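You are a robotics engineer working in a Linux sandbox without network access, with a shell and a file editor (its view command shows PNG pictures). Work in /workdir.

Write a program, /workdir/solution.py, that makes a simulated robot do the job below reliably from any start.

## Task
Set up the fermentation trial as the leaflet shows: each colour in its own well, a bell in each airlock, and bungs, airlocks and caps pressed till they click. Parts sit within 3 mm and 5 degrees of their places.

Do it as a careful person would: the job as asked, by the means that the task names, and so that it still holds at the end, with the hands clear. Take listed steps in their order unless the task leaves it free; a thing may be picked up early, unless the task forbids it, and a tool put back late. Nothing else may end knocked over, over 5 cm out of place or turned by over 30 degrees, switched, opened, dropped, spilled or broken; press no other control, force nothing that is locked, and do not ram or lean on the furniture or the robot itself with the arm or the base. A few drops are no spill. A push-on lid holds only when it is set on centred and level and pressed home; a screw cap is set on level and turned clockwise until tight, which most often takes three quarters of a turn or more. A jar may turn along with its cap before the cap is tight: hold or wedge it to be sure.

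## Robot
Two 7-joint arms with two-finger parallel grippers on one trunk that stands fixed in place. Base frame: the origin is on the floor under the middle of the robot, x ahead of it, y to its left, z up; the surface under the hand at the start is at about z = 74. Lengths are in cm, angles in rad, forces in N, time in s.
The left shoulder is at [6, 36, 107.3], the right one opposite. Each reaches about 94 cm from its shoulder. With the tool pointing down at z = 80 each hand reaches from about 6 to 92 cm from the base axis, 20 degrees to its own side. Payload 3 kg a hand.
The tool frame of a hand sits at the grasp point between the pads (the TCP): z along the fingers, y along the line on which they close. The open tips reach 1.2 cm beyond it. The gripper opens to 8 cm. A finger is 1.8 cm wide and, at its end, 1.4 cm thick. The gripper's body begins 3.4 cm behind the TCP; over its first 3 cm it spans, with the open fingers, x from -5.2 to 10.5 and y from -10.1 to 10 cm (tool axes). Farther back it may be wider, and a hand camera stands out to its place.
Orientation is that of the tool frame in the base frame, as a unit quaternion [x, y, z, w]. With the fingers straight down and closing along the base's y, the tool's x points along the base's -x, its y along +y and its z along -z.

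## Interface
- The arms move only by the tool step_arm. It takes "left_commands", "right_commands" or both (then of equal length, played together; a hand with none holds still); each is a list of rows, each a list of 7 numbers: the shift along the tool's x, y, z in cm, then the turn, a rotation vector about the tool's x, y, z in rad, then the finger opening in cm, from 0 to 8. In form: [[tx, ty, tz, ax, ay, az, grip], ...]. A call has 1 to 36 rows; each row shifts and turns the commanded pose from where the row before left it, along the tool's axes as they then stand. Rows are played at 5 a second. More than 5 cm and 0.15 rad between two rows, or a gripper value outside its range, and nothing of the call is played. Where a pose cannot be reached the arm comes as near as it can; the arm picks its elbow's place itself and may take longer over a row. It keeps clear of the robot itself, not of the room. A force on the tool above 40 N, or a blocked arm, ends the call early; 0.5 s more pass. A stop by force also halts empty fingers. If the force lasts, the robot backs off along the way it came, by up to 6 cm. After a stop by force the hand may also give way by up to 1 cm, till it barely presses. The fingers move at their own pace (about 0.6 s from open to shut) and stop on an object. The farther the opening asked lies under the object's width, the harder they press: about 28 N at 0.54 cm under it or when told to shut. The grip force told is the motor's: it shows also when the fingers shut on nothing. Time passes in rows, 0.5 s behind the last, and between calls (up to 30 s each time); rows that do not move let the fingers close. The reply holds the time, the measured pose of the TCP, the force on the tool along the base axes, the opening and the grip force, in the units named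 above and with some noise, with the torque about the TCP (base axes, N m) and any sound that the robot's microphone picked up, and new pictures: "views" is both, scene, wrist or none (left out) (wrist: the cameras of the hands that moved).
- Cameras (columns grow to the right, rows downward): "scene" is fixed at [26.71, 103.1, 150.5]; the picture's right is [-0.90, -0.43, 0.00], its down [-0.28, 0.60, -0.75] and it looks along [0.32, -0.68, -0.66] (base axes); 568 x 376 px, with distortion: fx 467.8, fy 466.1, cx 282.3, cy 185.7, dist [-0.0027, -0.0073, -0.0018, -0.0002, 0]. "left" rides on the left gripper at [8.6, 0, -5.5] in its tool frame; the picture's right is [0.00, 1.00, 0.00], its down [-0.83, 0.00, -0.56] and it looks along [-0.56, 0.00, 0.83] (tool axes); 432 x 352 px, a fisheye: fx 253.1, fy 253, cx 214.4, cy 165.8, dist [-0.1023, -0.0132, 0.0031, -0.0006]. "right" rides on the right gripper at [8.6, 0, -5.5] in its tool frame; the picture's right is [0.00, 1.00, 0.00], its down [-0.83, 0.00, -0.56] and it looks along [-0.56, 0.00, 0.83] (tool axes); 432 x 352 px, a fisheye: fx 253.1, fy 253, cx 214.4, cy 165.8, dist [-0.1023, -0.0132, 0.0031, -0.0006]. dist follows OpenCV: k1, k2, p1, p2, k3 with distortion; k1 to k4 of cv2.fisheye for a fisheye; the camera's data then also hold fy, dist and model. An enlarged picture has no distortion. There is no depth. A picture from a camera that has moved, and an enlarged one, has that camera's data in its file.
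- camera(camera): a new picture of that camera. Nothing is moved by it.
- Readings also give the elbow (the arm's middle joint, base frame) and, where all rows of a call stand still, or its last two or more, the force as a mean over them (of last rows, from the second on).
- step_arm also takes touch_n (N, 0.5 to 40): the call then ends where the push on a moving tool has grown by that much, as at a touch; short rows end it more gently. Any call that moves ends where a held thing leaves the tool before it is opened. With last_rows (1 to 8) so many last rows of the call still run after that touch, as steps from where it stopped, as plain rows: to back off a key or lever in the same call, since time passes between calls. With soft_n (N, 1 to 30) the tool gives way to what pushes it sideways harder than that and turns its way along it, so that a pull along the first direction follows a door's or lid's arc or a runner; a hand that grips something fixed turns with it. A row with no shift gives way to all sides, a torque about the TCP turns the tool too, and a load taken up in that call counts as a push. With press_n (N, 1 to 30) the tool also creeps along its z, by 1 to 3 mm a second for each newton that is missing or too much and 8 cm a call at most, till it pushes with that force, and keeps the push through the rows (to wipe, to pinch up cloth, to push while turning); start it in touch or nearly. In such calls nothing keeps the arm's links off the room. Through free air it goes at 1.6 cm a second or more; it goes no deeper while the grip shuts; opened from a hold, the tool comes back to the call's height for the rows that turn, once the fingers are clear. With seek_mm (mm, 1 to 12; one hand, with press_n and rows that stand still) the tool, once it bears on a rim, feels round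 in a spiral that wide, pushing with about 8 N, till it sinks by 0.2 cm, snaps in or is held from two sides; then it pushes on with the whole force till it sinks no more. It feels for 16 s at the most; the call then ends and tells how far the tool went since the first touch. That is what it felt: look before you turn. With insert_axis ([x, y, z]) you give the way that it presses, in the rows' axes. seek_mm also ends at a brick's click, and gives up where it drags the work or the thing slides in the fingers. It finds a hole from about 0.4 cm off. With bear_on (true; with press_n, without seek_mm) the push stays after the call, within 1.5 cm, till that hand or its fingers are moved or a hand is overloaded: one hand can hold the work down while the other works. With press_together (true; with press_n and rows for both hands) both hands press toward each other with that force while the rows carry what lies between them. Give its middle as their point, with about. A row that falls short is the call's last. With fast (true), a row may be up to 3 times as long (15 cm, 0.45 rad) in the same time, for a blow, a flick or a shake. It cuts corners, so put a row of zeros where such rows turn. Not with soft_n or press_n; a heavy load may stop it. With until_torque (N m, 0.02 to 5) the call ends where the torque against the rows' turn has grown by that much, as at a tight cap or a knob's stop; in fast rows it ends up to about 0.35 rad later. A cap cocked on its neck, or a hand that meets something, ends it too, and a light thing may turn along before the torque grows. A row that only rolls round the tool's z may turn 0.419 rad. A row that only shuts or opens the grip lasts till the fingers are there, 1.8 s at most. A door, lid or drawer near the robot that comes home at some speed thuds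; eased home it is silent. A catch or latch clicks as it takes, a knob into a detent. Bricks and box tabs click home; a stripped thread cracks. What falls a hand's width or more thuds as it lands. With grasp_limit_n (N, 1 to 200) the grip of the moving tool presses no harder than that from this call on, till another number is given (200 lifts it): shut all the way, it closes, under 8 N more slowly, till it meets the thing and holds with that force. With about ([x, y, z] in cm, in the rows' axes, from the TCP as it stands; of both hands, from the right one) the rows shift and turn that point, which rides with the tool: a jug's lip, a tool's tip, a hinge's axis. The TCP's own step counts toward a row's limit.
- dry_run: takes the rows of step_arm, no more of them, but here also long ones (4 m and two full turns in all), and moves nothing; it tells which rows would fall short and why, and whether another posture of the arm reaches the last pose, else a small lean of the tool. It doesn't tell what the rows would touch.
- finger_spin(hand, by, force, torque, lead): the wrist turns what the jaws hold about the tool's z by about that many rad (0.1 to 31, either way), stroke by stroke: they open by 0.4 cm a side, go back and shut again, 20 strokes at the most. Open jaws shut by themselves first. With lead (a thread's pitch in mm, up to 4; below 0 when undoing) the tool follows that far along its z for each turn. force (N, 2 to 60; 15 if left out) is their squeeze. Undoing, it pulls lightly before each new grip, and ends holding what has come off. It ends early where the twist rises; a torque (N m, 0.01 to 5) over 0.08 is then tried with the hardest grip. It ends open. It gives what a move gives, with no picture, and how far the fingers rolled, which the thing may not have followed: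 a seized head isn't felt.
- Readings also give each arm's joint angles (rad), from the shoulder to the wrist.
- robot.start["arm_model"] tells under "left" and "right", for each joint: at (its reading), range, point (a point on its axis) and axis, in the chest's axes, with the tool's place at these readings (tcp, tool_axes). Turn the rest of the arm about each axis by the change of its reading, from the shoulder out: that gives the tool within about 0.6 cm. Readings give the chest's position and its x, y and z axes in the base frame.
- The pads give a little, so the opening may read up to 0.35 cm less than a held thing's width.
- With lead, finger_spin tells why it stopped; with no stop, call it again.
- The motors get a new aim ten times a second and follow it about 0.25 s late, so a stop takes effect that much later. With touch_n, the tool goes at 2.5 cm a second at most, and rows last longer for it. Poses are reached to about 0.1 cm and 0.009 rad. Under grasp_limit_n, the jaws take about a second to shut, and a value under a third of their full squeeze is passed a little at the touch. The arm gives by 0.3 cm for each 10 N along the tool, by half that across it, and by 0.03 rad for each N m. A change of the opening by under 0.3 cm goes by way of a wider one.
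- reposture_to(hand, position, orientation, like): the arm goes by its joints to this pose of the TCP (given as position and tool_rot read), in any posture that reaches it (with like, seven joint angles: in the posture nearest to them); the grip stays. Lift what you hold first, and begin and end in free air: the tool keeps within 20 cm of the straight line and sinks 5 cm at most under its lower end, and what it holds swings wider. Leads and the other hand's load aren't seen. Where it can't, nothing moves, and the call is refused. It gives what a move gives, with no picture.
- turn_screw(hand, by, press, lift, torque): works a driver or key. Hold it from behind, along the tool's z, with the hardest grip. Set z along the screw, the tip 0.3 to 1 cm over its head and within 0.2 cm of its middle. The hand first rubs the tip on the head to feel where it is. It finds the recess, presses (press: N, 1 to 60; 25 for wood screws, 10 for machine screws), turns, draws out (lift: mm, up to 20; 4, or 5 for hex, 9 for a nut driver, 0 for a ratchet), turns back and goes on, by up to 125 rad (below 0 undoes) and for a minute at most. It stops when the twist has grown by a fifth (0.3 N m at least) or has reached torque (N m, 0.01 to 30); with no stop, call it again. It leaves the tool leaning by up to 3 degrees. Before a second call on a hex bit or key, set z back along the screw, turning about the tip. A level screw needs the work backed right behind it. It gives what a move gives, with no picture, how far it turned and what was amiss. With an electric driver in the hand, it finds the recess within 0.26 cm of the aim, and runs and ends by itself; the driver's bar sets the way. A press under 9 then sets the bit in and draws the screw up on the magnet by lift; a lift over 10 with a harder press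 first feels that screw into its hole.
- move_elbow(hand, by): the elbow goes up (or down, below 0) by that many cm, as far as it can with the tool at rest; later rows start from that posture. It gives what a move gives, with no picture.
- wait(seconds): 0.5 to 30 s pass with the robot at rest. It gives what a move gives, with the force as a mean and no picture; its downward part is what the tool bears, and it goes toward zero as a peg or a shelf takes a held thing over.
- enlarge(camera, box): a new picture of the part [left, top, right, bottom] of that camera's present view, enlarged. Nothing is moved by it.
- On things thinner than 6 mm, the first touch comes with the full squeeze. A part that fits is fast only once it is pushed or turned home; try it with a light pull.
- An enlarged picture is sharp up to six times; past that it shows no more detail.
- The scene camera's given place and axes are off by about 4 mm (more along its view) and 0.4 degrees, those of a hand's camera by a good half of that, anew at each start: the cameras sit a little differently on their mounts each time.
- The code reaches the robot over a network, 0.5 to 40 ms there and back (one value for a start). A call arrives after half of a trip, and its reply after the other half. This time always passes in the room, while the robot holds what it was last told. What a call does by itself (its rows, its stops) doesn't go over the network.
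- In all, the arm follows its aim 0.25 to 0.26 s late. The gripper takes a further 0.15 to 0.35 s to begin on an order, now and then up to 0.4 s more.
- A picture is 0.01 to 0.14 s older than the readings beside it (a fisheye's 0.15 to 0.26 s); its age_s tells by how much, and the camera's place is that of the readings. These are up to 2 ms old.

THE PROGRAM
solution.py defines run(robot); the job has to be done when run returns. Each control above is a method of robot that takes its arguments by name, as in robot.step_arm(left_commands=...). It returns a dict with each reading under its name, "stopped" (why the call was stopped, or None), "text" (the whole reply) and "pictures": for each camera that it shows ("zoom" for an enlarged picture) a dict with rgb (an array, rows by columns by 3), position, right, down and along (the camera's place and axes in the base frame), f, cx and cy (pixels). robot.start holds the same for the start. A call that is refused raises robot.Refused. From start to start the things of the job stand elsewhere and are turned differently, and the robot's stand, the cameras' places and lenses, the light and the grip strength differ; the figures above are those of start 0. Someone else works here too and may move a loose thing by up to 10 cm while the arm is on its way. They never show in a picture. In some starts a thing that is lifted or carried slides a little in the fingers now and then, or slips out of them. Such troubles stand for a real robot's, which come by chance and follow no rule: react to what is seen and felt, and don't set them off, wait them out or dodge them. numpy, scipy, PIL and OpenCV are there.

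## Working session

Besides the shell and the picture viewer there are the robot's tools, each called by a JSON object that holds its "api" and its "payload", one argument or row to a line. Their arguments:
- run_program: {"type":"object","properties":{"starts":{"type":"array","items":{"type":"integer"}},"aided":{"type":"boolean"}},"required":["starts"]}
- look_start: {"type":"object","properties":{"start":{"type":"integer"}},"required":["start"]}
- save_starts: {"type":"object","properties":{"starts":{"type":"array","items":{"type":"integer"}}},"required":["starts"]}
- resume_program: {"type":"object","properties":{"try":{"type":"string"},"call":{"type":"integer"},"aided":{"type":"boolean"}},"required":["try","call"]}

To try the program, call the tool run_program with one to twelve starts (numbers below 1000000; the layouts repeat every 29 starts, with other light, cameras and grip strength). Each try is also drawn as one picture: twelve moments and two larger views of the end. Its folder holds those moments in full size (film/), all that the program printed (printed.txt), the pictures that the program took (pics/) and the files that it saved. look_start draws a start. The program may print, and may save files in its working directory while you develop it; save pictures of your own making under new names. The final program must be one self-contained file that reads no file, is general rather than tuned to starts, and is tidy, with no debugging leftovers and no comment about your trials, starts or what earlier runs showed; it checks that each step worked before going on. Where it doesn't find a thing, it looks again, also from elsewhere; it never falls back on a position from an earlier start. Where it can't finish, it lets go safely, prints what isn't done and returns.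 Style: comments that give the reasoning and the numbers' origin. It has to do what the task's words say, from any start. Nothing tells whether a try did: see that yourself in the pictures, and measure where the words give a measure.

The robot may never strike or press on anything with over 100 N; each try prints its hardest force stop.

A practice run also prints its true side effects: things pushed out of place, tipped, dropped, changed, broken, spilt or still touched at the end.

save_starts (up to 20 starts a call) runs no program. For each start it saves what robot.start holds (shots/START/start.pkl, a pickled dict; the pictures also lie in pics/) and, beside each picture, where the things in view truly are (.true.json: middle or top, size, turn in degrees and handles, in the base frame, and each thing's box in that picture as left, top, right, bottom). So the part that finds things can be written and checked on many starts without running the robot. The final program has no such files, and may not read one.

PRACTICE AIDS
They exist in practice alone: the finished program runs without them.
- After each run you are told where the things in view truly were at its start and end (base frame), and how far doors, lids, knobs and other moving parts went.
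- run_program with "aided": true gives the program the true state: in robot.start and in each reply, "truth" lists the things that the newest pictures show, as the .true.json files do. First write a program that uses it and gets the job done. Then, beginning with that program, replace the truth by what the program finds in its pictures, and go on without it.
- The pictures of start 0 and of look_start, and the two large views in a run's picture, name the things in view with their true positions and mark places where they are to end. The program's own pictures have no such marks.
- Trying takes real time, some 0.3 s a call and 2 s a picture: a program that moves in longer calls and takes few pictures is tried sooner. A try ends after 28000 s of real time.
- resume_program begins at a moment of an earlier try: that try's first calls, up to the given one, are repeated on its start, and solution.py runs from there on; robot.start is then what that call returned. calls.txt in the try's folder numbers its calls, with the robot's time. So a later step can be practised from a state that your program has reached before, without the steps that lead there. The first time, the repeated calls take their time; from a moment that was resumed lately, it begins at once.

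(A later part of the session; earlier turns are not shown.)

```bash
cd /workdir/dev; cat src/60_job.py
```

```text
# ---------------------------------------------------------------- the job

ATTEMPTS = 10           # for each step of the leaflet
SURVEY_Z = 108.0        # clears the leaflet, which is the tallest thing


class Job:
    def __init__(self, robot):
        self.sounds = Counter()     # all that the microphone has picked up
        self.arms = [Arm(robot, name, self.sounds) for name in ("left", "right")]
        self.scene = Scene(self.arms)
        self.uncalibrated = list(self.arms)
        self.surveys = 0
        self.oddities = []          # places where a picture showed something that is no part
        self.unheard = 0            # clicks that are missing although every joint was pressed again

    # ------------------------------------------------------------ looking

    def park(self, arm):
        """Out of the other arm's way, and of its camera's."""
        home = shift(40, 54 * arm.side, 112) @ FINGERS_DOWN
        if norm(arm.tool[:3, 3] - home[:3, 3]) > 2:
            arm.travel(home, self.scene.obstacles())

    def engage(self, arm):
        for other in self.arms:
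            if other is not arm:
                self.park(other)

    def tour(self, arm, tools, take):
        """A picture from each of the poses that the arm can get to."""
        self.engage(arm)
        views = []
        for tool in tools:
            if arm.route(tool, self.scene.obstacles()):
                arm.travel(tool, self.scene.obstacles(), grip=None if arm.held else 8.0)
                arm.settle()
                views.append(take())
        return views

    def survey_views(self):
        """Pictures of the whole table; every other survey looks from other places and sides."""
        again = self.surveys % 2
        self.surveys += 1
        views = []
        for arm, lanes in zip(self.arms, ((52, 18), (-38, -8))):
            stations = [(36, 0, 0), (56, 0, 0), (74, 0, -15)]      # x, heading and tilt
            if again:
                stations = [(46, 0, 0), (64, -120 * arm.side, 20), (76, -120 * arm.side, 20)]
            tools = [shift(x, lane + 6 * again * arm.side, SURVEY_Z) @ turn("z", heading) @ leaning(0, tilt)
                     for lane, order in zip(lanes, (stations, stations[::-1])) for x, heading, tilt in order]
            views += self.tour(arm, tools, arm.look)
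        return views

    def circle_round(self, arm, thing, points, margin, count):
        """Up to count enlarged pictures of the points on a thing, from sides as unlike as can be."""
        tools = np.array([shift(*points.mean(0)) @ turn("z", spin) @ leaning(0, tilt) @ shift(*(-CAMERA_PLACE - far * CAMERA_SIGHT))
                          for spin in range(0, 360, 15) for tilt, far in ((-20, 34), (0, 26), (25, 24), (50, 26))])
        posture, things = postures(arm.side, tools), self.scene.obstacles()
        room = np.minimum(arm_clearance(tools, posture, things), clearance(carry(tools, arm.outline()), things) + 0.7)
        usable = (posture.strain < 1.5) & (room > 2.5)
        if not usable.any():
            return []
        tools, rolls = tools[usable], posture.roll[usable]
        chosen = [np.abs(facing(thing, carry(tools, CAMERA_PLACE[None])[:, 0])).argmax()]      # one that shows an end
        while len(chosen) < min(count, len(tools)):
            chosen.append(np.min([norm(rotation_vector(np.linalg.inv(tools[i]) @ tools)) for i in chosen], 0).argmax())
        return self.tour(arm, tools[sorted(chosen, key=lambda i: rolls[i])], lambda: arm.zoom(points, margin))

    def calibrate(self, arm):
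        """Find the camera's error on its mount from views of the block's rings from all sides."""
        block = self.scene.block
        views = self.circle_round(arm, block, carry(block.pose, edges_of(block, None)[:, :3]), 1.0, 6)
        fit = Fit(block, views, [0.5, 0.5, 0.1, 0.002, 0.002, 0.03], camera=arm.camera)
        if len(views) < 4 or fit.support < 0.8:
            arm.camera.correction = np.eye(4)
            raise Changed(f"the {arm.name} camera could not be calibrated on the block")
        block.pose = fit.pose

    def survey(self):
        scene = self.scene
        views = self.survey_views()
        if self.uncalibrated:
            for arm in self.arms:
                arm.camera.balance([view for view in views if view.camera is arm.camera])
            scene.table = Table(views)
            scene.locate_big_things(views)
            while self.uncalibrated:
                self.calibrate(self.uncalibrated[-1])
                self.uncalibrated.pop()
        scene.locate(views)
        for part in scene.loose:        # parts that stand freely score 0.65 or more
            if not part.examined and (part.score < 0.6 or not part.upright()):
                self.examine(part)

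    def examine(self, part):
        """Look at a part from all round, since after a fall it may lie in any way."""
        part.examined = True
        arm = min(self.arms, key=lambda arm: norm(shoulder(arm.side) - part.middle()) + 20 * bool(arm.held))
        views = self.circle_round(arm, part, surface(part.solids(), 5.0), 2.5, 3)
        fit = views and fit_fallen(part, views, self.scene.things(part))
        if fit and fit.support > 0.55:
            part.pose = fit.thing.turned(turn("x", 180 * upside_down(fit.thing, views)))

    def check_surroundings(self, arm):
        """Raise Changed if the hand camera shows something where the table should be bare."""
        view = arm.look()
        for centre, _, counts in patches(view, view.labels(self.scene.things(), self.scene.table)):
            place = view.ground(centre, TABLE_Z)
            shadow = counts[DARK] > 0.7 * counts.sum()
            if not shadow and norm(place - arm.tool[:3, 3]) < 35 and all(norm(place - old) > 4 for old in self.oddities):
                self.oddities.append(place)
                raise Changed(f"something unknown lies near {place[:2].round()}")

    def measure(self, arm, thing, spread, others, frame=None, near=None):
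        """Fit a thing in an enlarged picture of it, or of its edges within near = (point, distance)."""
        points = visible_edges(thing, arm.view_from(arm.tool), others)[:, :3]
        if near:
            points = points[norm(points - near[0]) < near[1]]
        if len(points) < 8:
            points = thing.middle()[None]
        return Fit(thing, [arm.zoom(points, 0.4 + 1.5 * max(spread[:3]))], spread, others, frame)

    def measure_held(self, arm):
        """Parts can slide between the pads, and swing about the line on which they close.

        Returns whether the part is held so differently that the plan has to be made anew.
        """
        snug, slack = [0.15, 0.1, 0.15, 0.005, 0.02, 0.005], [0.5, 0.1, 0.5, 0.005, 0.09, 0.005]
        fit = self.measure(arm, arm.load(), snug, [], arm.tool)
        slid = Fit(arm.load(), fit.views, slack, frame=arm.tool)
        if slid.support > fit.support + 0.08:
            fit = slid
        if fit.support < 0.65:
            views = [arm.look()]
            swung = [Fit(arm.held.at(arm.tool @ turn("y", angle) @ arm.held.pose), views, slack, frame=arm.tool)
                     for angle in range(-90, 91, 10)]
            rough = max(swung, key=lambda fit: fit.support * min(fit.samples, 60))
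            fit = max(fit, self.measure(arm, rough.thing, snug, [], arm.tool), key=lambda fit: fit.support)
        if fit.support < 0.45:
            raise Trouble(f"the {arm.held} cannot be made out in the fingers")
        change = np.linalg.inv(arm.load().pose) @ fit.pose
        arm.held.pose = np.linalg.inv(arm.tool) @ fit.pose
        if arm.held.kind == "plate" and arm.grasp.final:
            # The block is too far off to share the camera's error at the fingers, and these centre the plate.
            arm.held.pose[1, 3] = 0
        return norm(change[:3, 3]) > 0.8 or norm(rotation_vector(change)) > 0.1

    # ------------------------------------------------------------ picking up and putting down

    def hover(self, arm, tool, grip=None):
        """Go to above a tool pose, still over all loose parts, and see that the way down is free."""
        self.engage(arm)
        lowest = carry(tool, np.vstack([arm.outline(), BODY_POINTS]))[:, 2].min()
        arm.travel(shift(z=max(HOVER, self.scene.ceiling() + 1 - lowest)) @ tool, self.scene.obstacles(), grip)
        arm.settle()
        self.check_surroundings(arm)

    @staticmethod
    def grip(arm, part, grasp, tool):
        """Go down from over the tool pose and shut the fingers on the part."""
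        arm.move(shift(z=HOVER - 1) @ tool, pace=2)
        # The last stretch is slow, as the fingertips may end just over the table.
        if arm.play([shift(z=0.6) @ tool], touch_n=4.5) or arm.play([tool], pace=0.15, touch_n=3):
            if arm.tool[2, 3] > tool[2, 3] + 0.25:
                raise Changed(f"the hand touched something on its way down to the {part}")
            arm.rise(0.1)
        arm.set_grip(0.0)
        if not -0.5 < arm.opening - grasp.width < 0.4:
            shut = arm.opening
            arm.set_grip(grasp.opening)
            raise Changed(f"the fingers shut to {shut} cm on the {part}")

    def pick(self, part, move):
        arm, grasp, others = move.arm, move.grasp, self.scene.things(part)
        self.hover(arm, move.tool, grasp.opening)
        twist = 0.03 if part.kind == "plate" else 0.15 * part.lying()
        fit = self.measure(arm, part, [0.5, 0.5, 0.03, 0.003, 0.003, twist], others)
        if not part.examined and fit.support > 0.3 and (fit.support < 0.65 or upside_down(fit.thing, fit.views)):
            return self.examine(part)
        if fit.support < 0.55:
            self.scene.loose.remove(part)
            raise Changed(f"the {part} is not where it was seen")
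        tool = fit.pose @ np.linalg.inv(part.pose) @ move.tool
        part.pose = fit.pose
        if np.isinf(rate_tools(arm, part, grasp, (shift(z=0.15) @ tool)[None], others)[0][0]):
            raise Trouble(f"seen from close by, the {part} needs another grasp")
        self.scene.loose.remove(part)
        self.grip(arm, part, grasp, tool)
        # The fingers centre and square the part; along them it stays as it was.
        miss = np.linalg.inv(arm.tool) @ tool
        arm.held = part.at(motion(miss[:3, 3] * [1, 0, 1], rotation_vector(miss) * [0, 1, 0]) @ np.linalg.inv(tool) @ part.pose)
        arm.grasp = grasp
        if arm.rise(HOVER) or not arm.holding():
            raise Changed(f"the {part} did not come up with the hand")
        return None

    @staticmethod
    def held_grasp(arm):
        return arm.grasp._replace(pose=np.linalg.inv(arm.held.pose))

    @staticmethod
    def let_go(arm):
        arm.set_grip(arm.grasp.opening - 0.3)
        arm.held = None
        arm.rise(HOVER)

    def set_down(self, arm):
        """Put the held part on open table, from where it can be taken to its seat."""
        scene, part = self.scene, arm.load()
        # Fingers that end flush with the part may come down on the table with it.
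        grasp = arm.grasp._replace(pose=np.linalg.inv(arm.held.pose))
        plan = scene.relay(part, [Move(0, arm, grasp, None, arm.roll)], scene.slot_of(part), 0.3)
        if not plan:
            raise Trouble(f"there is no place to put the {part} down")
        move = best_move(arm, plan[1].at(shift(z=0.3) @ plan[1].pose), grasp, scene.things())
        rest = part.at(shift(z=-0.3) @ move.tool @ arm.held.pose)
        self.hover(arm, move.tool)
        if self.measure_held(arm):
            return
        tool = rest.pose @ np.linalg.inv(arm.held.pose)
        arm.move(shift(z=HOVER - 1) @ tool, shift(z=1.0) @ tool, pace=2)
        arm.play([shift(z=-0.5) @ tool], pace=0.15, touch_n=2)
        if arm.tool[2, 3] > tool[2, 3] + 0.5:
            raise Changed(f"the {part} met something over the table")
        self.let_go(arm)
        scene.loose.append(rest)

    # ------------------------------------------------------------ seating

    def sighting(self, arm, tool, base, near):
        """A pose close to tool from which the held part does not hide its seat."""
        aside = unit(tool[:3, 1] * [1, 1, 0])
        ahead = np.cross(UP, aside)
        steps = np.array([a * ahead + b * aside for a in (0, -3, 3, -6, 6)
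                          for b in (0, -4, 4, -7, 7, -11, 11, -15, 15)])
        tools = np.array([shift(*step) @ tool for step in steps])
        posture, things = postures(arm.side, tools), self.scene.things()
        room = np.minimum(arm_clearance(tools, posture, things), clearance(carry(tools, arm.outline()), things))
        merit = np.full(len(tools), -np.inf)
        for i in np.flatnonzero(np.isfinite(posture.strain) & (room > 1.0)):
            hiding = self.scene.hiding(base) + [arm.held.at(tools[i] @ arm.held.pose)]
            points = visible_edges(base, arm.view_from(tools[i]), hiding)[:, :3]
            merit[i] = (norm(points - near[0]) < near[1]).sum() * (1 - 0.04 * norm(steps[i]))
        return tools[merit.argmax()]

    def seat(self, arm, slot, move):
        """Measure the held part and its seat with the same camera, so that its errors cancel, and join them."""
        scene = self.scene
        joint, base, goal = JOINTS[slot[0]], scene.base_of(slot), scene.goal(slot)
        near = (goal.pose[:3, 3] + joint.entry * UP, 30.0 if goal.kind == "plate" else 5.0)
        spin = np.linalg.inv(goal.pose) @ move.tool @ arm.held.pose
        spin[:3, 3] = 0
        # The block's pins stand higher than the wells' rims.
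        height = max(joint.entry + 4, scene.ceiling() + 1 - goal.pose[2, 3])
        over = shift(z=height) @ goal.pose @ spin @ np.linalg.inv(arm.held.pose)
        self.engage(arm)
        arm.travel(self.sighting(arm, over, base, near), scene.obstacles())
        arm.settle()
        if self.measure_held(arm):
            return
        fit = self.measure(arm, base, [0.15, 0.15, 0.02, 0.002, 0.002, 0.003 * (base is scene.block)],
                           scene.hiding(base) + [arm.load()], near=near)
        if fit.samples >= 20:       # else too little of it shows to improve on what is known
            if fit.support < 0.4:
                raise Changed(f"the {base} is not where it was")
            base.pose = fit.pose
        self.lower(arm, slot, scene.release_pose(slot, self.held_grasp(arm)).pose @ spin @ np.linalg.inv(arm.held.pose))
        self.let_go(arm)
        self.confirm(arm, slot)

    def lower(self, arm, slot, tool):
        """Lower the held part by touch until it is home, which it is with the hand at tool."""
        joint = JOINTS[slot[0]]
        entry = 1.6 if slot[0] == "bell" else joint.entry
        arm.move(shift(z=max(arm.tool[2, 3] - tool[2, 3] - 1, entry + 2)) @ tool, shift(z=entry + 0.6) @ tool, pace=1.5)
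        snaps = self.sounds["snap"]
        beyond = 0 if slot[0] == "bell" else 0.3 + 0.1 * joint.touch
        arm.play([shift(z=-beyond) @ tool], pace=0.2, touch_n=joint.touch)

        def caught():
            """A clicking part meets resistance on its way; the others slide right in."""
            gap = arm.tool[2, 3] - tool[2, 3]
            return self.sounds["snap"] == snaps and gap > (entry - 0.25 if joint.pushes else 0.3)

        if caught() and arm.holding():       # feel for the opening
            arm.play([arm.command] * 3, press_n=8, seek_mm=4, insert_axis=[*map(float, -arm.tool[2, :3])])
            if joint.base == "block":       # the search can end with the part still wedged a little high
                arm.push([joint.touch])
        if caught() or not arm.holding():
            raise Trouble(f"{self.scene.name(slot)} did not go in")
        if self.sounds["snap"] == snaps:        # the harder pushes are left until the part is free to settle
            arm.push(joint.pushes[:2])

    def inspect(self, arm, slot):
        """How far the part in this slot stands above its seat; None if none is seen there."""
        goal = self.scene.goal(slot)
        top = goal.middle() + goal.height() / 2 * UP
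        arm.settle()
        fit = self.measure(arm, goal, [0.1, 0.1, 0.3, 0.01, 0.01, 0], self.scene.hiding(goal),
                           near=(top, 30.0 if goal.kind == "plate" else 6.0))
        # A bell shows only dimly through the airlock's wall.
        return fit.state[2] if fit.support > (0.25 if goal.kind == "bell" else 0.5) else None

    def go_over(self, slot):
        """Bring a hand, its fingertips together, to above a slot's part; returns the move down onto it."""
        goal = self.scene.goal(slot)
        # At an opening of 1.2 cm the tips span an airlock's rim.
        between_necks = shift(x=WELLS[2] / 2 * (goal.kind == "plate"))
        grasp = Grasp(between_necks @ leaning(goal.height() + TIP, 0), 1.2, 1.2, 0, True)
        things = self.scene.things()
        moves = [best_move(arm, goal, grasp, things, things) for arm in self.arms if not arm.held]
        if not any(moves):
            raise Trouble(f"no hand can get over {self.scene.name(slot)}")
        move = min(filter(None, moves), key=lambda move: move.cost)
        self.engage(move.arm)
        move.arm.travel(shift(z=HOVER) @ move.tool, self.scene.obstacles() + [goal], grip=6.0)
        return move

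    def press_from_above(self, slot):
        """Press on the uppermost part of a stack with the fingertips; returns the arm that did it."""
        move = self.go_over(slot)
        arm = move.arm
        arm.set_grip(move.grasp.opening)
        arm.move(shift(z=2.5) @ move.tool, pace=1.5)
        snaps = self.sounds["snap"]
        arm.play([shift(z=-0.6) @ move.tool], pace=0.15, touch_n=2)
        if self.sounds["snap"] == snaps:
            arm.push(JOINTS[slot[0]].pushes or [JOINTS[slot[0]].touch])
        arm.rise(HOVER)
        arm.set_grip(6.0)
        return arm

    def press_from_beside(self, slot):
        """A joint takes only when its own part is pressed, so one that carries others is gripped."""
        part, things = self.scene.seated[slot], self.scene.things()
        stack = [other for (kind, well), other in self.scene.seated.items() if well == slot[1] and kind != "plate"]
        moves = [best_move(arm, part, grasp, things, stack) for arm in self.arms for grasp in side_grasps(part)]
        if not any(moves):
            return
        _, arm, grasp, tool, _ = min(filter(None, moves), key=lambda move: move.cost)
        self.hover(arm, shift(z=3) @ tool, grasp.opening)
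        self.grip(arm, part, grasp, tool)
        arm.push(JOINTS[slot[0]].pushes[:2])
        arm.set_grip(grasp.opening)
        arm.rise(HOVER + 3)

    def confirm(self, arm, slot):
        """Count the slot as filled only if the part is seen in its seat."""
        height = self.inspect(arm, slot)
        if height is not None and slot[0] != "bell" and height > 0.25:
            height = self.inspect(self.press_from_above(slot), slot)
        if height is None or height > 0.3:
            raise Changed(f"{self.scene.name(slot)} is not seen in its seat")
        self.scene.seated[slot] = self.scene.goal(slot)

    def clicks_missing(self):
        """A joint snaps as it takes and pops when it comes apart again."""
        joints = sum(bool(JOINTS[kind].pushes) for kind, _ in self.scene.seated)
        return joints - self.sounds["snap"] + self.sounds["pop"] - self.unheard > 0

    def fasten(self):
        """Press the joints again, the likeliest first, until each click is accounted for."""
        seated = self.scene.seated
        slots = [slot for slot in reversed(seated) if JOINTS[slot[0]].pushes]
        if self.sounds["snap"] >= len(slots):       # then one has popped, and the bungs bear most leverage
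            last = next(reversed(seated))[1]
            slots.sort(key=lambda slot: (slot[0] != "bung", slot[1] != last))
        for kind, well in slots:
            snaps = self.sounds["snap"]
            buried = kind != "cap" and ({"bung": "airlock", "airlock": "cap"}[kind], well) in seated
            (self.press_from_beside if buried else self.press_from_above)((kind, well))
            if self.sounds["snap"] > snaps:
                return
        self.unheard += 1

    # ------------------------------------------------------------ deciding what to do

    def relocate(self, part):
        """Move a part to where it is easier to get at; returns whether there was a way to."""
        picks = possible_picks(self.arms, part, self.scene.things(part))
        plan = picks and self.scene.relay(part, picks, self.scene.slot_of(part))
        if plan:
            self.pick(part, plan[0])
            while plan[0].arm.held:
                self.set_down(plan[0].arm)
        return bool(plan)

    def clear_way_to(self, part):
        """Move aside a neighbour that hems the part in."""
        neighbours = sorted(self.scene.loose, key=lambda other: norm(other.middle() - part.middle()))[1:6]
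        for count in (1, 2, 3):
            for group in itertools.combinations(neighbours, count):
                if possible_picks(self.arms, part, self.scene.things(part, *group)):
                    return any(self.relocate(other) for other in group)
        return False

    def make_room(self):
        """Fetch now a part that the growing assembly would put out of reach; returns whether it did."""
        for part in self.scene.loose:
            slot = self.scene.slot_of(part)
            later = self.scene.at_turn_of(slot, part)
            # A plate that needs two grasps is best fetched while the wells beside it are empty.
            fine = self.scene.transfer(part, slot, later) if part.kind == "plate" else possible_picks(self.arms, part, later)
            if not fine and (self.relocate(part) or self.clear_way_to(part)):
                return True
        return False

    def advance(self, slots):
        """One action towards filling one of these slots."""
        scene = self.scene
        for arm in self.arms:
            if arm.held:
                for slot in slots:
                    move = scene.suits(arm.held, slot) and scene.seat_move(arm, slot, self.held_grasp(arm), scene.things())
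                    if move:
                        return self.seat(arm, slot, move)
                return self.set_down(arm)
        if self.clicks_missing():
            return self.fasten()
        if not scene.seated and self.make_room():
            return None
        wanted = [(slot, part) for slot in slots for part in scene.loose if scene.suits(part, slot)]
        plans = [(scene.transfer(part, slot, scene.things(part)), slot, part) for slot, part in wanted]
        plans = [(move.cost + 2 * slots.index(slot), part, move) for move, slot, part in plans if move]
        if plans:       # a part that is awkward to get at waits until its neighbours are gone
            return self.pick(*min(plans, key=lambda plan: plan[0])[1:])
        if any(self.relocate(part) for _, part in wanted) or any(self.clear_way_to(part) for _, part in wanted):
            return None
        if wanted:
            raise Changed(f"no grasp was found for the {wanted[0][1]}")
        # A part that is nowhere on the table may have dropped into its seat.
        return self.confirm(self.go_over(slots[0]).arm, slots[0])

    def recover(self, trouble):
        """Get the hands clear; returns whether the table has to be looked over again."""
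        print(f"Trying again: {trouble}.")
        changed = isinstance(trouble, Changed)
        for arm in self.arms:
            arm.withdraw()
            if arm.held and not arm.holding():
                print(f"The {arm.held} has slipped out of the fingers.")
                arm.held, changed = None, True
        return changed

    def work(self):
        outdated = True
        for step in STEPS:
            troubles = 0
            while (slots := [slot for slot in step if slot not in self.scene.seated]) or self.clicks_missing():
                try:
                    if outdated:
                        self.survey()
                        outdated = False
                    self.advance(slots)
                except Trouble as trouble:
                    troubles += 1
                    outdated |= self.recover(trouble) or troubles % 2 == 0
                    if troubles == ATTEMPTS:
                        return

    def finish(self):
        """Put down what is held, take the hands away and tell what is left undone."""
        for arm in self.arms:
            with contextlib.suppress(Trouble):
                while arm.held:
                    self.set_down(arm)
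            if arm.held:        # with no way to a free place, it is lowered by touch where it is
                arm.play([shift(z=TABLE_Z - arm.tool[2, 3]) @ arm.command], pace=0.3, touch_n=2)
                self.let_go(arm)
            with contextlib.suppress(Trouble):
                self.park(arm)
        undone = [self.scene.name(slot) for slot in SLOTS if slot not in self.scene.seated]
        if undone:
            print(f"Not in place: {', '.join(undone)}.")
        if self.unheard or self.clicks_missing():
            print("Not every joint was heard to click.")
        elif not undone:
            print("The trial is set up.")


def run(robot):
    job = Job(robot)
    job.work()
    job.finish()
```

```bash
cd /workdir/dev; cat src/10_vision.py src/20_find.py
```

```text
# ---------------------------------------------------------------- pictures

WOOD_COLOUR = np.array([150, 128, 95], np.float32)   # pictures are scaled to show the table so


def hues(rgb):
    """How strongly pixels show each colour; 1 is where it mixes half and half with the table."""
    red, green, blue = np.moveaxis(rgb / np.maximum(rgb.sum(-1, keepdims=True), 1.0), -1, 0)
    return {RED: (red - green - 0.67 * (green - blue)) / 0.13,
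            GREEN: (green - np.maximum(red, blue)) / 0.05,
            BLUE: (blue - np.maximum(red, green)) / 0.05,
            YELLOW: (np.minimum(red, green) - blue - 0.09) / 0.11,
            WOOD: (red - blue) / 0.085}


def classify(rgb):
    hue, brightest = hues(rgb), rgb.max(-1)
    dim = brightest < 58
    # Dim pixels need twice the hue: the brown bottles have a faint one of their own.
    tests = {colour: (hue[colour] > 1 + dim) & (brightest > 24) for colour in COLOUR_NAMES}
    tests.update({DARK: dim, WOOD: hue[WOOD] > 1})
    return np.select(list(tests.values()), list(tests), PALE).astype(np.uint8)


class Camera:
    """What is learnt about a hand camera: its error on the mount and its colour gain."""

    def __init__(self):
        self.correction = np.eye(4)
        self.gain = np.ones(3, np.float32)

    def balance(self, views):
        """Scale the colours so that the table, which fills most of a survey, looks typical."""
        pixels = np.concatenate([view.raw[40:220:4, 80:350:4].reshape(-1, 3) for view in views])
        for _ in range(2):
            wood = pixels[classify(pixels * self.gain) == WOOD]
            self.gain = WOOD_COLOUR / np.median(wood, 0)


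class View:
    """A picture from a hand camera, with the hand's pose, opening and load at that moment."""

    def __init__(self, picture, camera, tool, opening, load=()):
        self.camera, self.picture, self.tool, self.load = camera, picture, tool, list(load)
        self.raw = ndimage.gaussian_filter(picture["rgb"].astype(np.float32), (0.6, 0.6, 0))
        self.size = np.array(self.raw.shape[1::-1])
        self.focal = np.array([picture["f"], picture.get("fy", picture["f"])])
        self.centre = np.array([picture["cx"], picture["cy"]])
        self.fisheye = picture.get("model") == "fisheye"
        axes = np.array([picture["right"], picture["down"], picture["along"]]).T
        self.mount = motion(picture["position"], Rotation.from_matrix(axes).as_rotvec())
        self.hand = placed(tool, finger_solids(opening) + HAND_BODY[:1])

    @property
    def pose(self):
        return self.mount @ self.camera.correction

    @property
    def eye(self):
        return self.pose[:3, 3]

    def _bend(self, angle):
        """Distance from the picture's centre, in focal lengths, of a ray at this angle."""
        if not self.fisheye:
            return np.tan(np.minimum(angle, 1.5))
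        angle = np.minimum(angle, 1.3)      # the lens's polynomial folds back beyond this
        return angle * (1 + sum(k * angle ** (2 * i + 2) for i, k in enumerate(self.picture["dist"])))

    def project(self, points):
        seen = local(self.pose, points)
        angle = np.arctan2(norm(seen[..., :2]), seen[..., 2])
        return unit(seen[..., :2]) * self._bend(angle)[..., None] * self.focal + self.centre

    def rays(self, pixels):
        flat = (pixels - self.centre) / self.focal
        angles = np.linspace(0, 1.3, 400)
        angle = np.interp(norm(flat), self._bend(angles), angles)[..., None]
        return np.concatenate([unit(flat) * np.sin(angle), np.cos(angle)], -1) @ self.pose[:3, :3].T

    def ground(self, pixels, z):
        rays = self.rays(pixels)
        return self.eye + rays * (z - self.eye[2]) / np.minimum(rays[..., 2:], -1e-3)

    def scale(self, point):
        """Pixels per cm at a point."""
        return self.focal[0] / norm(point - self.eye)

    def contains(self, pixels, border=0):
        inside = ((pixels >= border) & (pixels <= self.size - 1 - border)).all(-1)
        # A fisheye's picture ends in a black ring 0.9 focal lengths from its centre.
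        return inside & (norm((pixels - self.centre) / self.focal) < (0.89 if self.fisheye else 9))

    def colours(self, pixels):
        where = pixels.astype(np.float32)
        return cv2.remap(self.raw, where[..., 0], where[..., 1], cv2.INTER_LINEAR,
                         borderMode=cv2.BORDER_REPLICATE) * self.camera.gain

    def labels(self, known=(), table=None):
        """The material in each pixel; HIDDEN where the hand, known things or the floor show."""
        coarse = np.stack(np.meshgrid(*(np.arange(1, n, 3.0) for n in self.size)), -1)
        rays = self.rays(coarse)
        hidden = ~self.contains(coarse) | blocked(self.hand, self.eye, rays, 0.4)
        hidden |= blocked(self.load + [solid for thing in known for solid in thing.solids()], self.eye, rays, 0.6)
        if table is not None:
            hidden |= table.inside(self.ground(coarse, TABLE_Z)) < 1.0
        hidden = cv2.resize(hidden.astype(np.uint8), tuple(self.size), interpolation=cv2.INTER_NEAREST)
        return np.where(hidden, np.uint8(HIDDEN), classify(self.raw * self.camera.gain))


# ---------------------------------------------------------------- finding things

MAP_STEP = 0.5
MAP_X, MAP_Y = np.arange(15, 120, MAP_STEP), np.arange(-85, 105, MAP_STEP)   # all that the arms reach
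MAP = np.stack(np.meshgrid(MAP_X, MAP_Y, 0.0, indexing="ij"), -1)[:, :, 0]


def overhead(views, z, known=(), table=None):
    """Map of the level z: for each material, the share of the views that show it there."""
    votes = np.zeros((HIDDEN + 1,) + MAP.shape[:2], np.float32)
    points = MAP + z * UP
    for view in views:
        pixels = view.project(points).astype(np.float32)
        labels = cv2.remap(view.labels(known, table), pixels, None, cv2.INTER_NEAREST,
                           borderMode=cv2.BORDER_CONSTANT, borderValue=HIDDEN)
        # Near views are sharper and less often blocked.
        votes += (labels == np.arange(HIDDEN + 1)[:, None, None]) * (30 / norm(points - view.eye)) ** 3
    return votes[:HIDDEN] / np.maximum(votes[:HIDDEN].sum(0), 1e-6)


class Table:
    """The table top's outline: the hull of the largest patch of wood."""

    def __init__(self, views):
        wood = ndimage.binary_opening(overhead(views, TABLE_Z)[WOOD] > 0.6, iterations=2)
        patches, _ = ndimage.label(wood)
        cells = np.argwhere(patches == np.bincount(patches[wood]).argmax())
        hull = cv2.fillConvexPoly(np.zeros(wood.shape, np.uint8), cv2.convexHull(cells[:, ::-1].astype(np.int32)), 1)
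        self.depth = ndimage.distance_transform_edt(np.pad(hull, 1))[1:-1, 1:-1] * MAP_STEP

    def inside(self, points):
        """How far points lie within the table's edge (0 beyond it)."""
        cells = (points[..., :2] - MAP[0, 0, :2]) / MAP_STEP
        return ndimage.map_coordinates(self.depth, np.moveaxis(cells, -1, 0), order=1)


def best_match(pattern, headings):
    """Best place and heading on the maps for a pattern.

    pattern(x, y) lists (map, region, weight); the score adds up the regions' weighted means.
    """
    span = np.arange(-26, 26.1, MAP_STEP)
    grid = np.stack(np.meshgrid(span, span, 0.0, indexing="ij"), -1)[:, :, 0]
    best = (-np.inf, None)
    for heading in headings:
        x, y, _ = np.moveaxis(local(turn("z", heading), grid), -1, 0)
        score = sum(cv2.filter2D(layer, -1, (region * weight / region.sum()).astype(np.float32),
                                 borderType=cv2.BORDER_CONSTANT) for layer, region, weight in pattern(x, y))
        if score.max() > best[0]:
            cell = np.unravel_index(score.argmax(), score.shape)
            best = (score.max(), shift(*MAP[cell][:2], TABLE_Z) @ turn("z", heading))
    return best


def within(x, y, half_length, half_width):
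    return (np.abs(x) < half_length) & (np.abs(y) < half_width)


def from_wells(x, y):
    return np.min([np.hypot(x - well, y) for well in WELLS], 0)


def find_block(views, table):
    """The block, by its three rings, with their colours in the order of WELLS; or None."""
    shares = overhead(views, TABLE_Z + BLOCK_TOP, table=table)
    tinted = shares[[RED, GREEN, BLUE]].sum(0)

    def pattern(x, y):
        ring = np.abs(from_wells(x, y) - np.mean(RING)) < 0.35
        return [(tinted, ring, 0.6), (shares[PALE], within(x, y, 16, 4.4) & ~ring, 0.4)]

    score, pose = best_match(pattern, range(0, 180, 3))
    if score < 0.45:    # plain pale ground scores 0.4
        return None
    x, y, _ = np.moveaxis(local(pose, MAP), -1, 0)
    rings = [np.abs(np.hypot(x - well, y) - np.mean(RING)) < 0.5 for well in WELLS]
    block = Thing("block", pose=pose)
    block.rings = max(itertools.permutations((RED, GREEN, BLUE)),
                      key=lambda order: sum(shares[colour][ring].sum() for colour, ring in zip(order, rings)))
    return block


def find_plate(views, known, table):
    """The plate, a pale strip with three holes; or None."""
    matches = []
    for lift in (STAND_TOP, 0.0, 3.2):      # the last for a plate that has fallen on something
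        pale = overhead(views, TABLE_Z + lift + PLATE[2], known, table)[PALE]

        def pattern(x, y):
            strip, hole = within(x, y, *PLATE[:2]), from_wells(x, y)
            return [(pale, strip & (hole > NECK_HOLE), 1.0), (pale, hole < 1.4, -0.5),
                    (pale, within(x, y, 17.5, 4.3) & ~within(x, y, 16.2, 3.3), -0.5)]

        score, pose = best_match(pattern, range(0, 180, 3))
        matches.append((score, Thing("plate", pose=shift(z=lift) @ pose)))
    score, plate = max(matches, key=lambda match: match[0])
    return plate if score > 0.4 else None


def find_leaflet(views, known, table):
    """The leaflet, by its lower edge: paper behind it and wood before it; or None."""
    shares = overhead(views, TABLE_Z, known, table)

    def pattern(x, y):
        return [(shares[PALE], within(x, y - 3, 21, 3), 1.0), (shares[PALE], within(x, y + 1.2, 21, 1), -0.5),
                (shares[WOOD], within(np.abs(x) - 23.5, y - 1, 2, 2), 0.3)]

    score, pose = best_match(pattern, range(-135, -44, 3))    # it faces the robot
    return Thing("leaflet", pose=pose) if score > 0.6 else None


def find_rack(views, known, table):
    """The airlock rack, a pale bar that only has to be kept clear of; or None."""
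    pale = overhead(views, TABLE_Z + 3.3, known, table)[PALE]
    score, pose = best_match(lambda x, y: [(pale, within(x, y, 9.5, 2), 1.0)], range(0, 180, 3))
    return Thing("rack", pose=pose) if score > 0.7 else None


def paint(part, view):
    """The part as the view would show it: a patch of materials, and its top left pixel."""
    profile = PROFILES[part.kind]
    rings = profile[:, :1, None] * circle(16) + profile[:, 1:2, None] * UP
    pixels = view.project(carry(part.pose, rings))
    border = int(0.9 * view.scale(part.middle())) + 3
    corner = np.floor(pixels.min((0, 1))).astype(int) - border
    patch = np.zeros(np.ceil(pixels.max((0, 1)) - corner).astype(int)[::-1] + border, np.uint8)
    levels = (profile[:-1, 1] + profile[1:, 1]) / 2
    for face in np.argsort(-np.abs(levels - local(part.pose, view.eye)[2])):    # the far faces first
        material = {TINT: part.colour, CLEAR: PALE}.get(profile[face, 2], DARK)
        hull = cv2.convexHull(np.rint((pixels[face:face + 2].reshape(-1, 2) - corner) * 16).astype(np.int32))
        cv2.fillConvexPoly(patch, hull, int(material), shift=4)
    return patch, corner


def crop(labels, corner, shape):
    rows, columns = (np.arange(n) + start for n, start in zip(shape, corner[::-1]))
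    outside = ((rows < 0) | (rows >= labels.shape[0]))[:, None] | (columns < 0) | (columns >= labels.shape[1])
    return np.where(outside, HIDDEN, labels.take(rows, 0, mode="clip").take(columns, 1, mode="clip"))


def likeness(part, view, labels):
    """Overlap (0 to 1) of the painted part with the picture, the view's weight, and what it shows there."""
    if not view.contains(view.project(part.middle())):
        return 0.0, 0.0, np.zeros(HIDDEN + 1)
    patch, corner = paint(part, view)
    seen = crop(labels, corner, patch.shape)
    something = (seen != WOOD) & (seen != HIDDEN)
    body = (patch != WOOD) & (seen != HIDDEN)
    halo = (cv2.distanceTransform(np.uint8(patch == WOOD), cv2.DIST_L2, 3) < 0.8 * view.scale(part.middle()))
    # Another material than expected counts a little: blur, glints and labels cause that.
    hits = (body & (seen == patch)).sum() * 0.7 + (body & something).sum() * 0.3
    overlap = hits / max((body | (halo & something)).sum(), 1)
    weight = (body.sum() / (patch != WOOD).sum()) ** 2 * view.scale(part.middle()) ** 2
    return overlap, weight, np.bincount(seen[halo], minlength=HIDDEN + 1)


def rate(part, sights):
    overlaps, weights, counts = zip(*(likeness(part, *sight) for sight in sights))
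    # The constant, a third of a full view's weight, holds back guesses from mere glimpses.
    return np.dot(overlaps, weights) / (sum(weights) + 10), sum(counts)


def patches(view, labels):
    """(centre pixel, area in square cm, count of each material) of all that is not table."""
    # The seam between red and grey has the table's hue, so thin gaps are closed first.
    something = ndimage.binary_opening(ndimage.binary_closing((labels != WOOD) & (labels != HIDDEN)), iterations=2)
    marks, _ = ndimage.label(something)
    for number, window in enumerate(ndimage.find_objects(marks), 1):
        mask = marks[window] == number
        centre = (np.argwhere(mask).mean(0) + [span.start for span in window])[::-1]
        area = mask.sum() / view.scale(view.ground(centre, TABLE_Z + 2)) ** 2
        if area > 2.0:    # half of a bell seen from above
            yield centre, area, np.bincount(labels[window][mask], minlength=HIDDEN + 1)


def attitudes(kind):
    yield resting(kind, "upright")
    if kind in ("bung", "airlock"):     # a cap or a bell has the same outline either way up
        yield resting(kind, "inverted")
    yield from (resting(kind, "lying", heading) for heading in range(0, 360, 30))


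def guesses(view, labels):
    """For each patch in one view, the best fitting pose of each kind of part that it may be."""
    for centre, area, counts in patches(view, labels):
        colour = max(COLOUR_NAMES, key=lambda colour: counts[colour])
        main = counts.argmax()
        if main == YELLOW:
            kinds = ["bell"]
        elif main == PALE:
            kinds = ["airlock"]
        else:
            kinds = ["bottle"] if area > 24 else ["bung", "cap"] if main != DARK else []
        for kind in kinds:
            options = []
            for rest in attitudes(kind):
                part = Thing(kind, colour, rest)
                z = part.middle()[2]
                part.pose = shift(*view.ground(centre, z)[:2]) @ rest
                for _ in range(2):      # line up the centre of what would be in sight
                    patch, corner = paint(part, view)
                    shown = np.argwhere((patch != WOOD) & (crop(labels, corner, patch.shape) != HIDDEN))
                    painted = shown.mean(0)[::-1] + corner if len(shown) else centre
                    part.pose = shift(*(view.ground(centre, z) - view.ground(painted, z))) @ part.pose
                options.append((likeness(part, view, labels)[0], part))
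            # One view often cannot tell standing from lying, so upright is always kept too.
            best = max(options, key=lambda option: option[0])
            yield from (part for overlap, part in {id(o): o for o in (options[0], best)}.values() if overlap > 0.4)


def polish(part, sights):
    """Slide and turn a part to where it agrees best with all views; returns that agreement."""
    score = rate(part, sights)[0]
    for step in (0.8, 0.4, 0.2):
        moves = [shift(x=step), shift(y=step)] + ([turn("z", 20 * step)] if part.lying() else [])
        for move in moves + [np.linalg.inv(move) for move in moves]:
            about = shift(*part.middle())
            moved = part.at(about @ move @ np.linalg.inv(about) @ part.pose)
            better = rate(moved, sights)[0]
            if better > score:
                score, part.pose = better, moved.pose
    return score


def find_parts(views, known, table):
    """All round parts on the table, the surest first."""
    sights = [(view, view.labels(known, table)) for view in views]
    rated = [(*rate(part, sights), part) for sight in sights for part in guesses(*sight)]
    candidates = []
    for score, counts, part in sorted(rated, key=lambda entry: -entry[0]):
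        if score < 0.25 or any(other.kind == part.kind and norm(other.middle() - part.middle()) < 2
                               and dot(other.pose[:3, 2], part.pose[:3, 2]) > 0.5 for other in candidates):
            continue
        if part.kind != "bell":     # an airlock's thin band shows its colour in few of the views
            part.colour = max((RED, GREEN, BLUE), key=lambda colour: counts[colour])
        part.score = polish(part, sights) + 0.03 * part.pose[2, 2]     # in doubt it stands upright
        candidates.append(part)
    found = []
    for part in sorted(candidates, key=lambda part: -part.score):
        room = 0.8 * PROFILES[part.kind][:, 0].max()
        if part.score > 0.35 and all(distance(solid, part.middle()) > room
                                     for other in found for solid in other.solids()):
            found.append(part)
    return found
```

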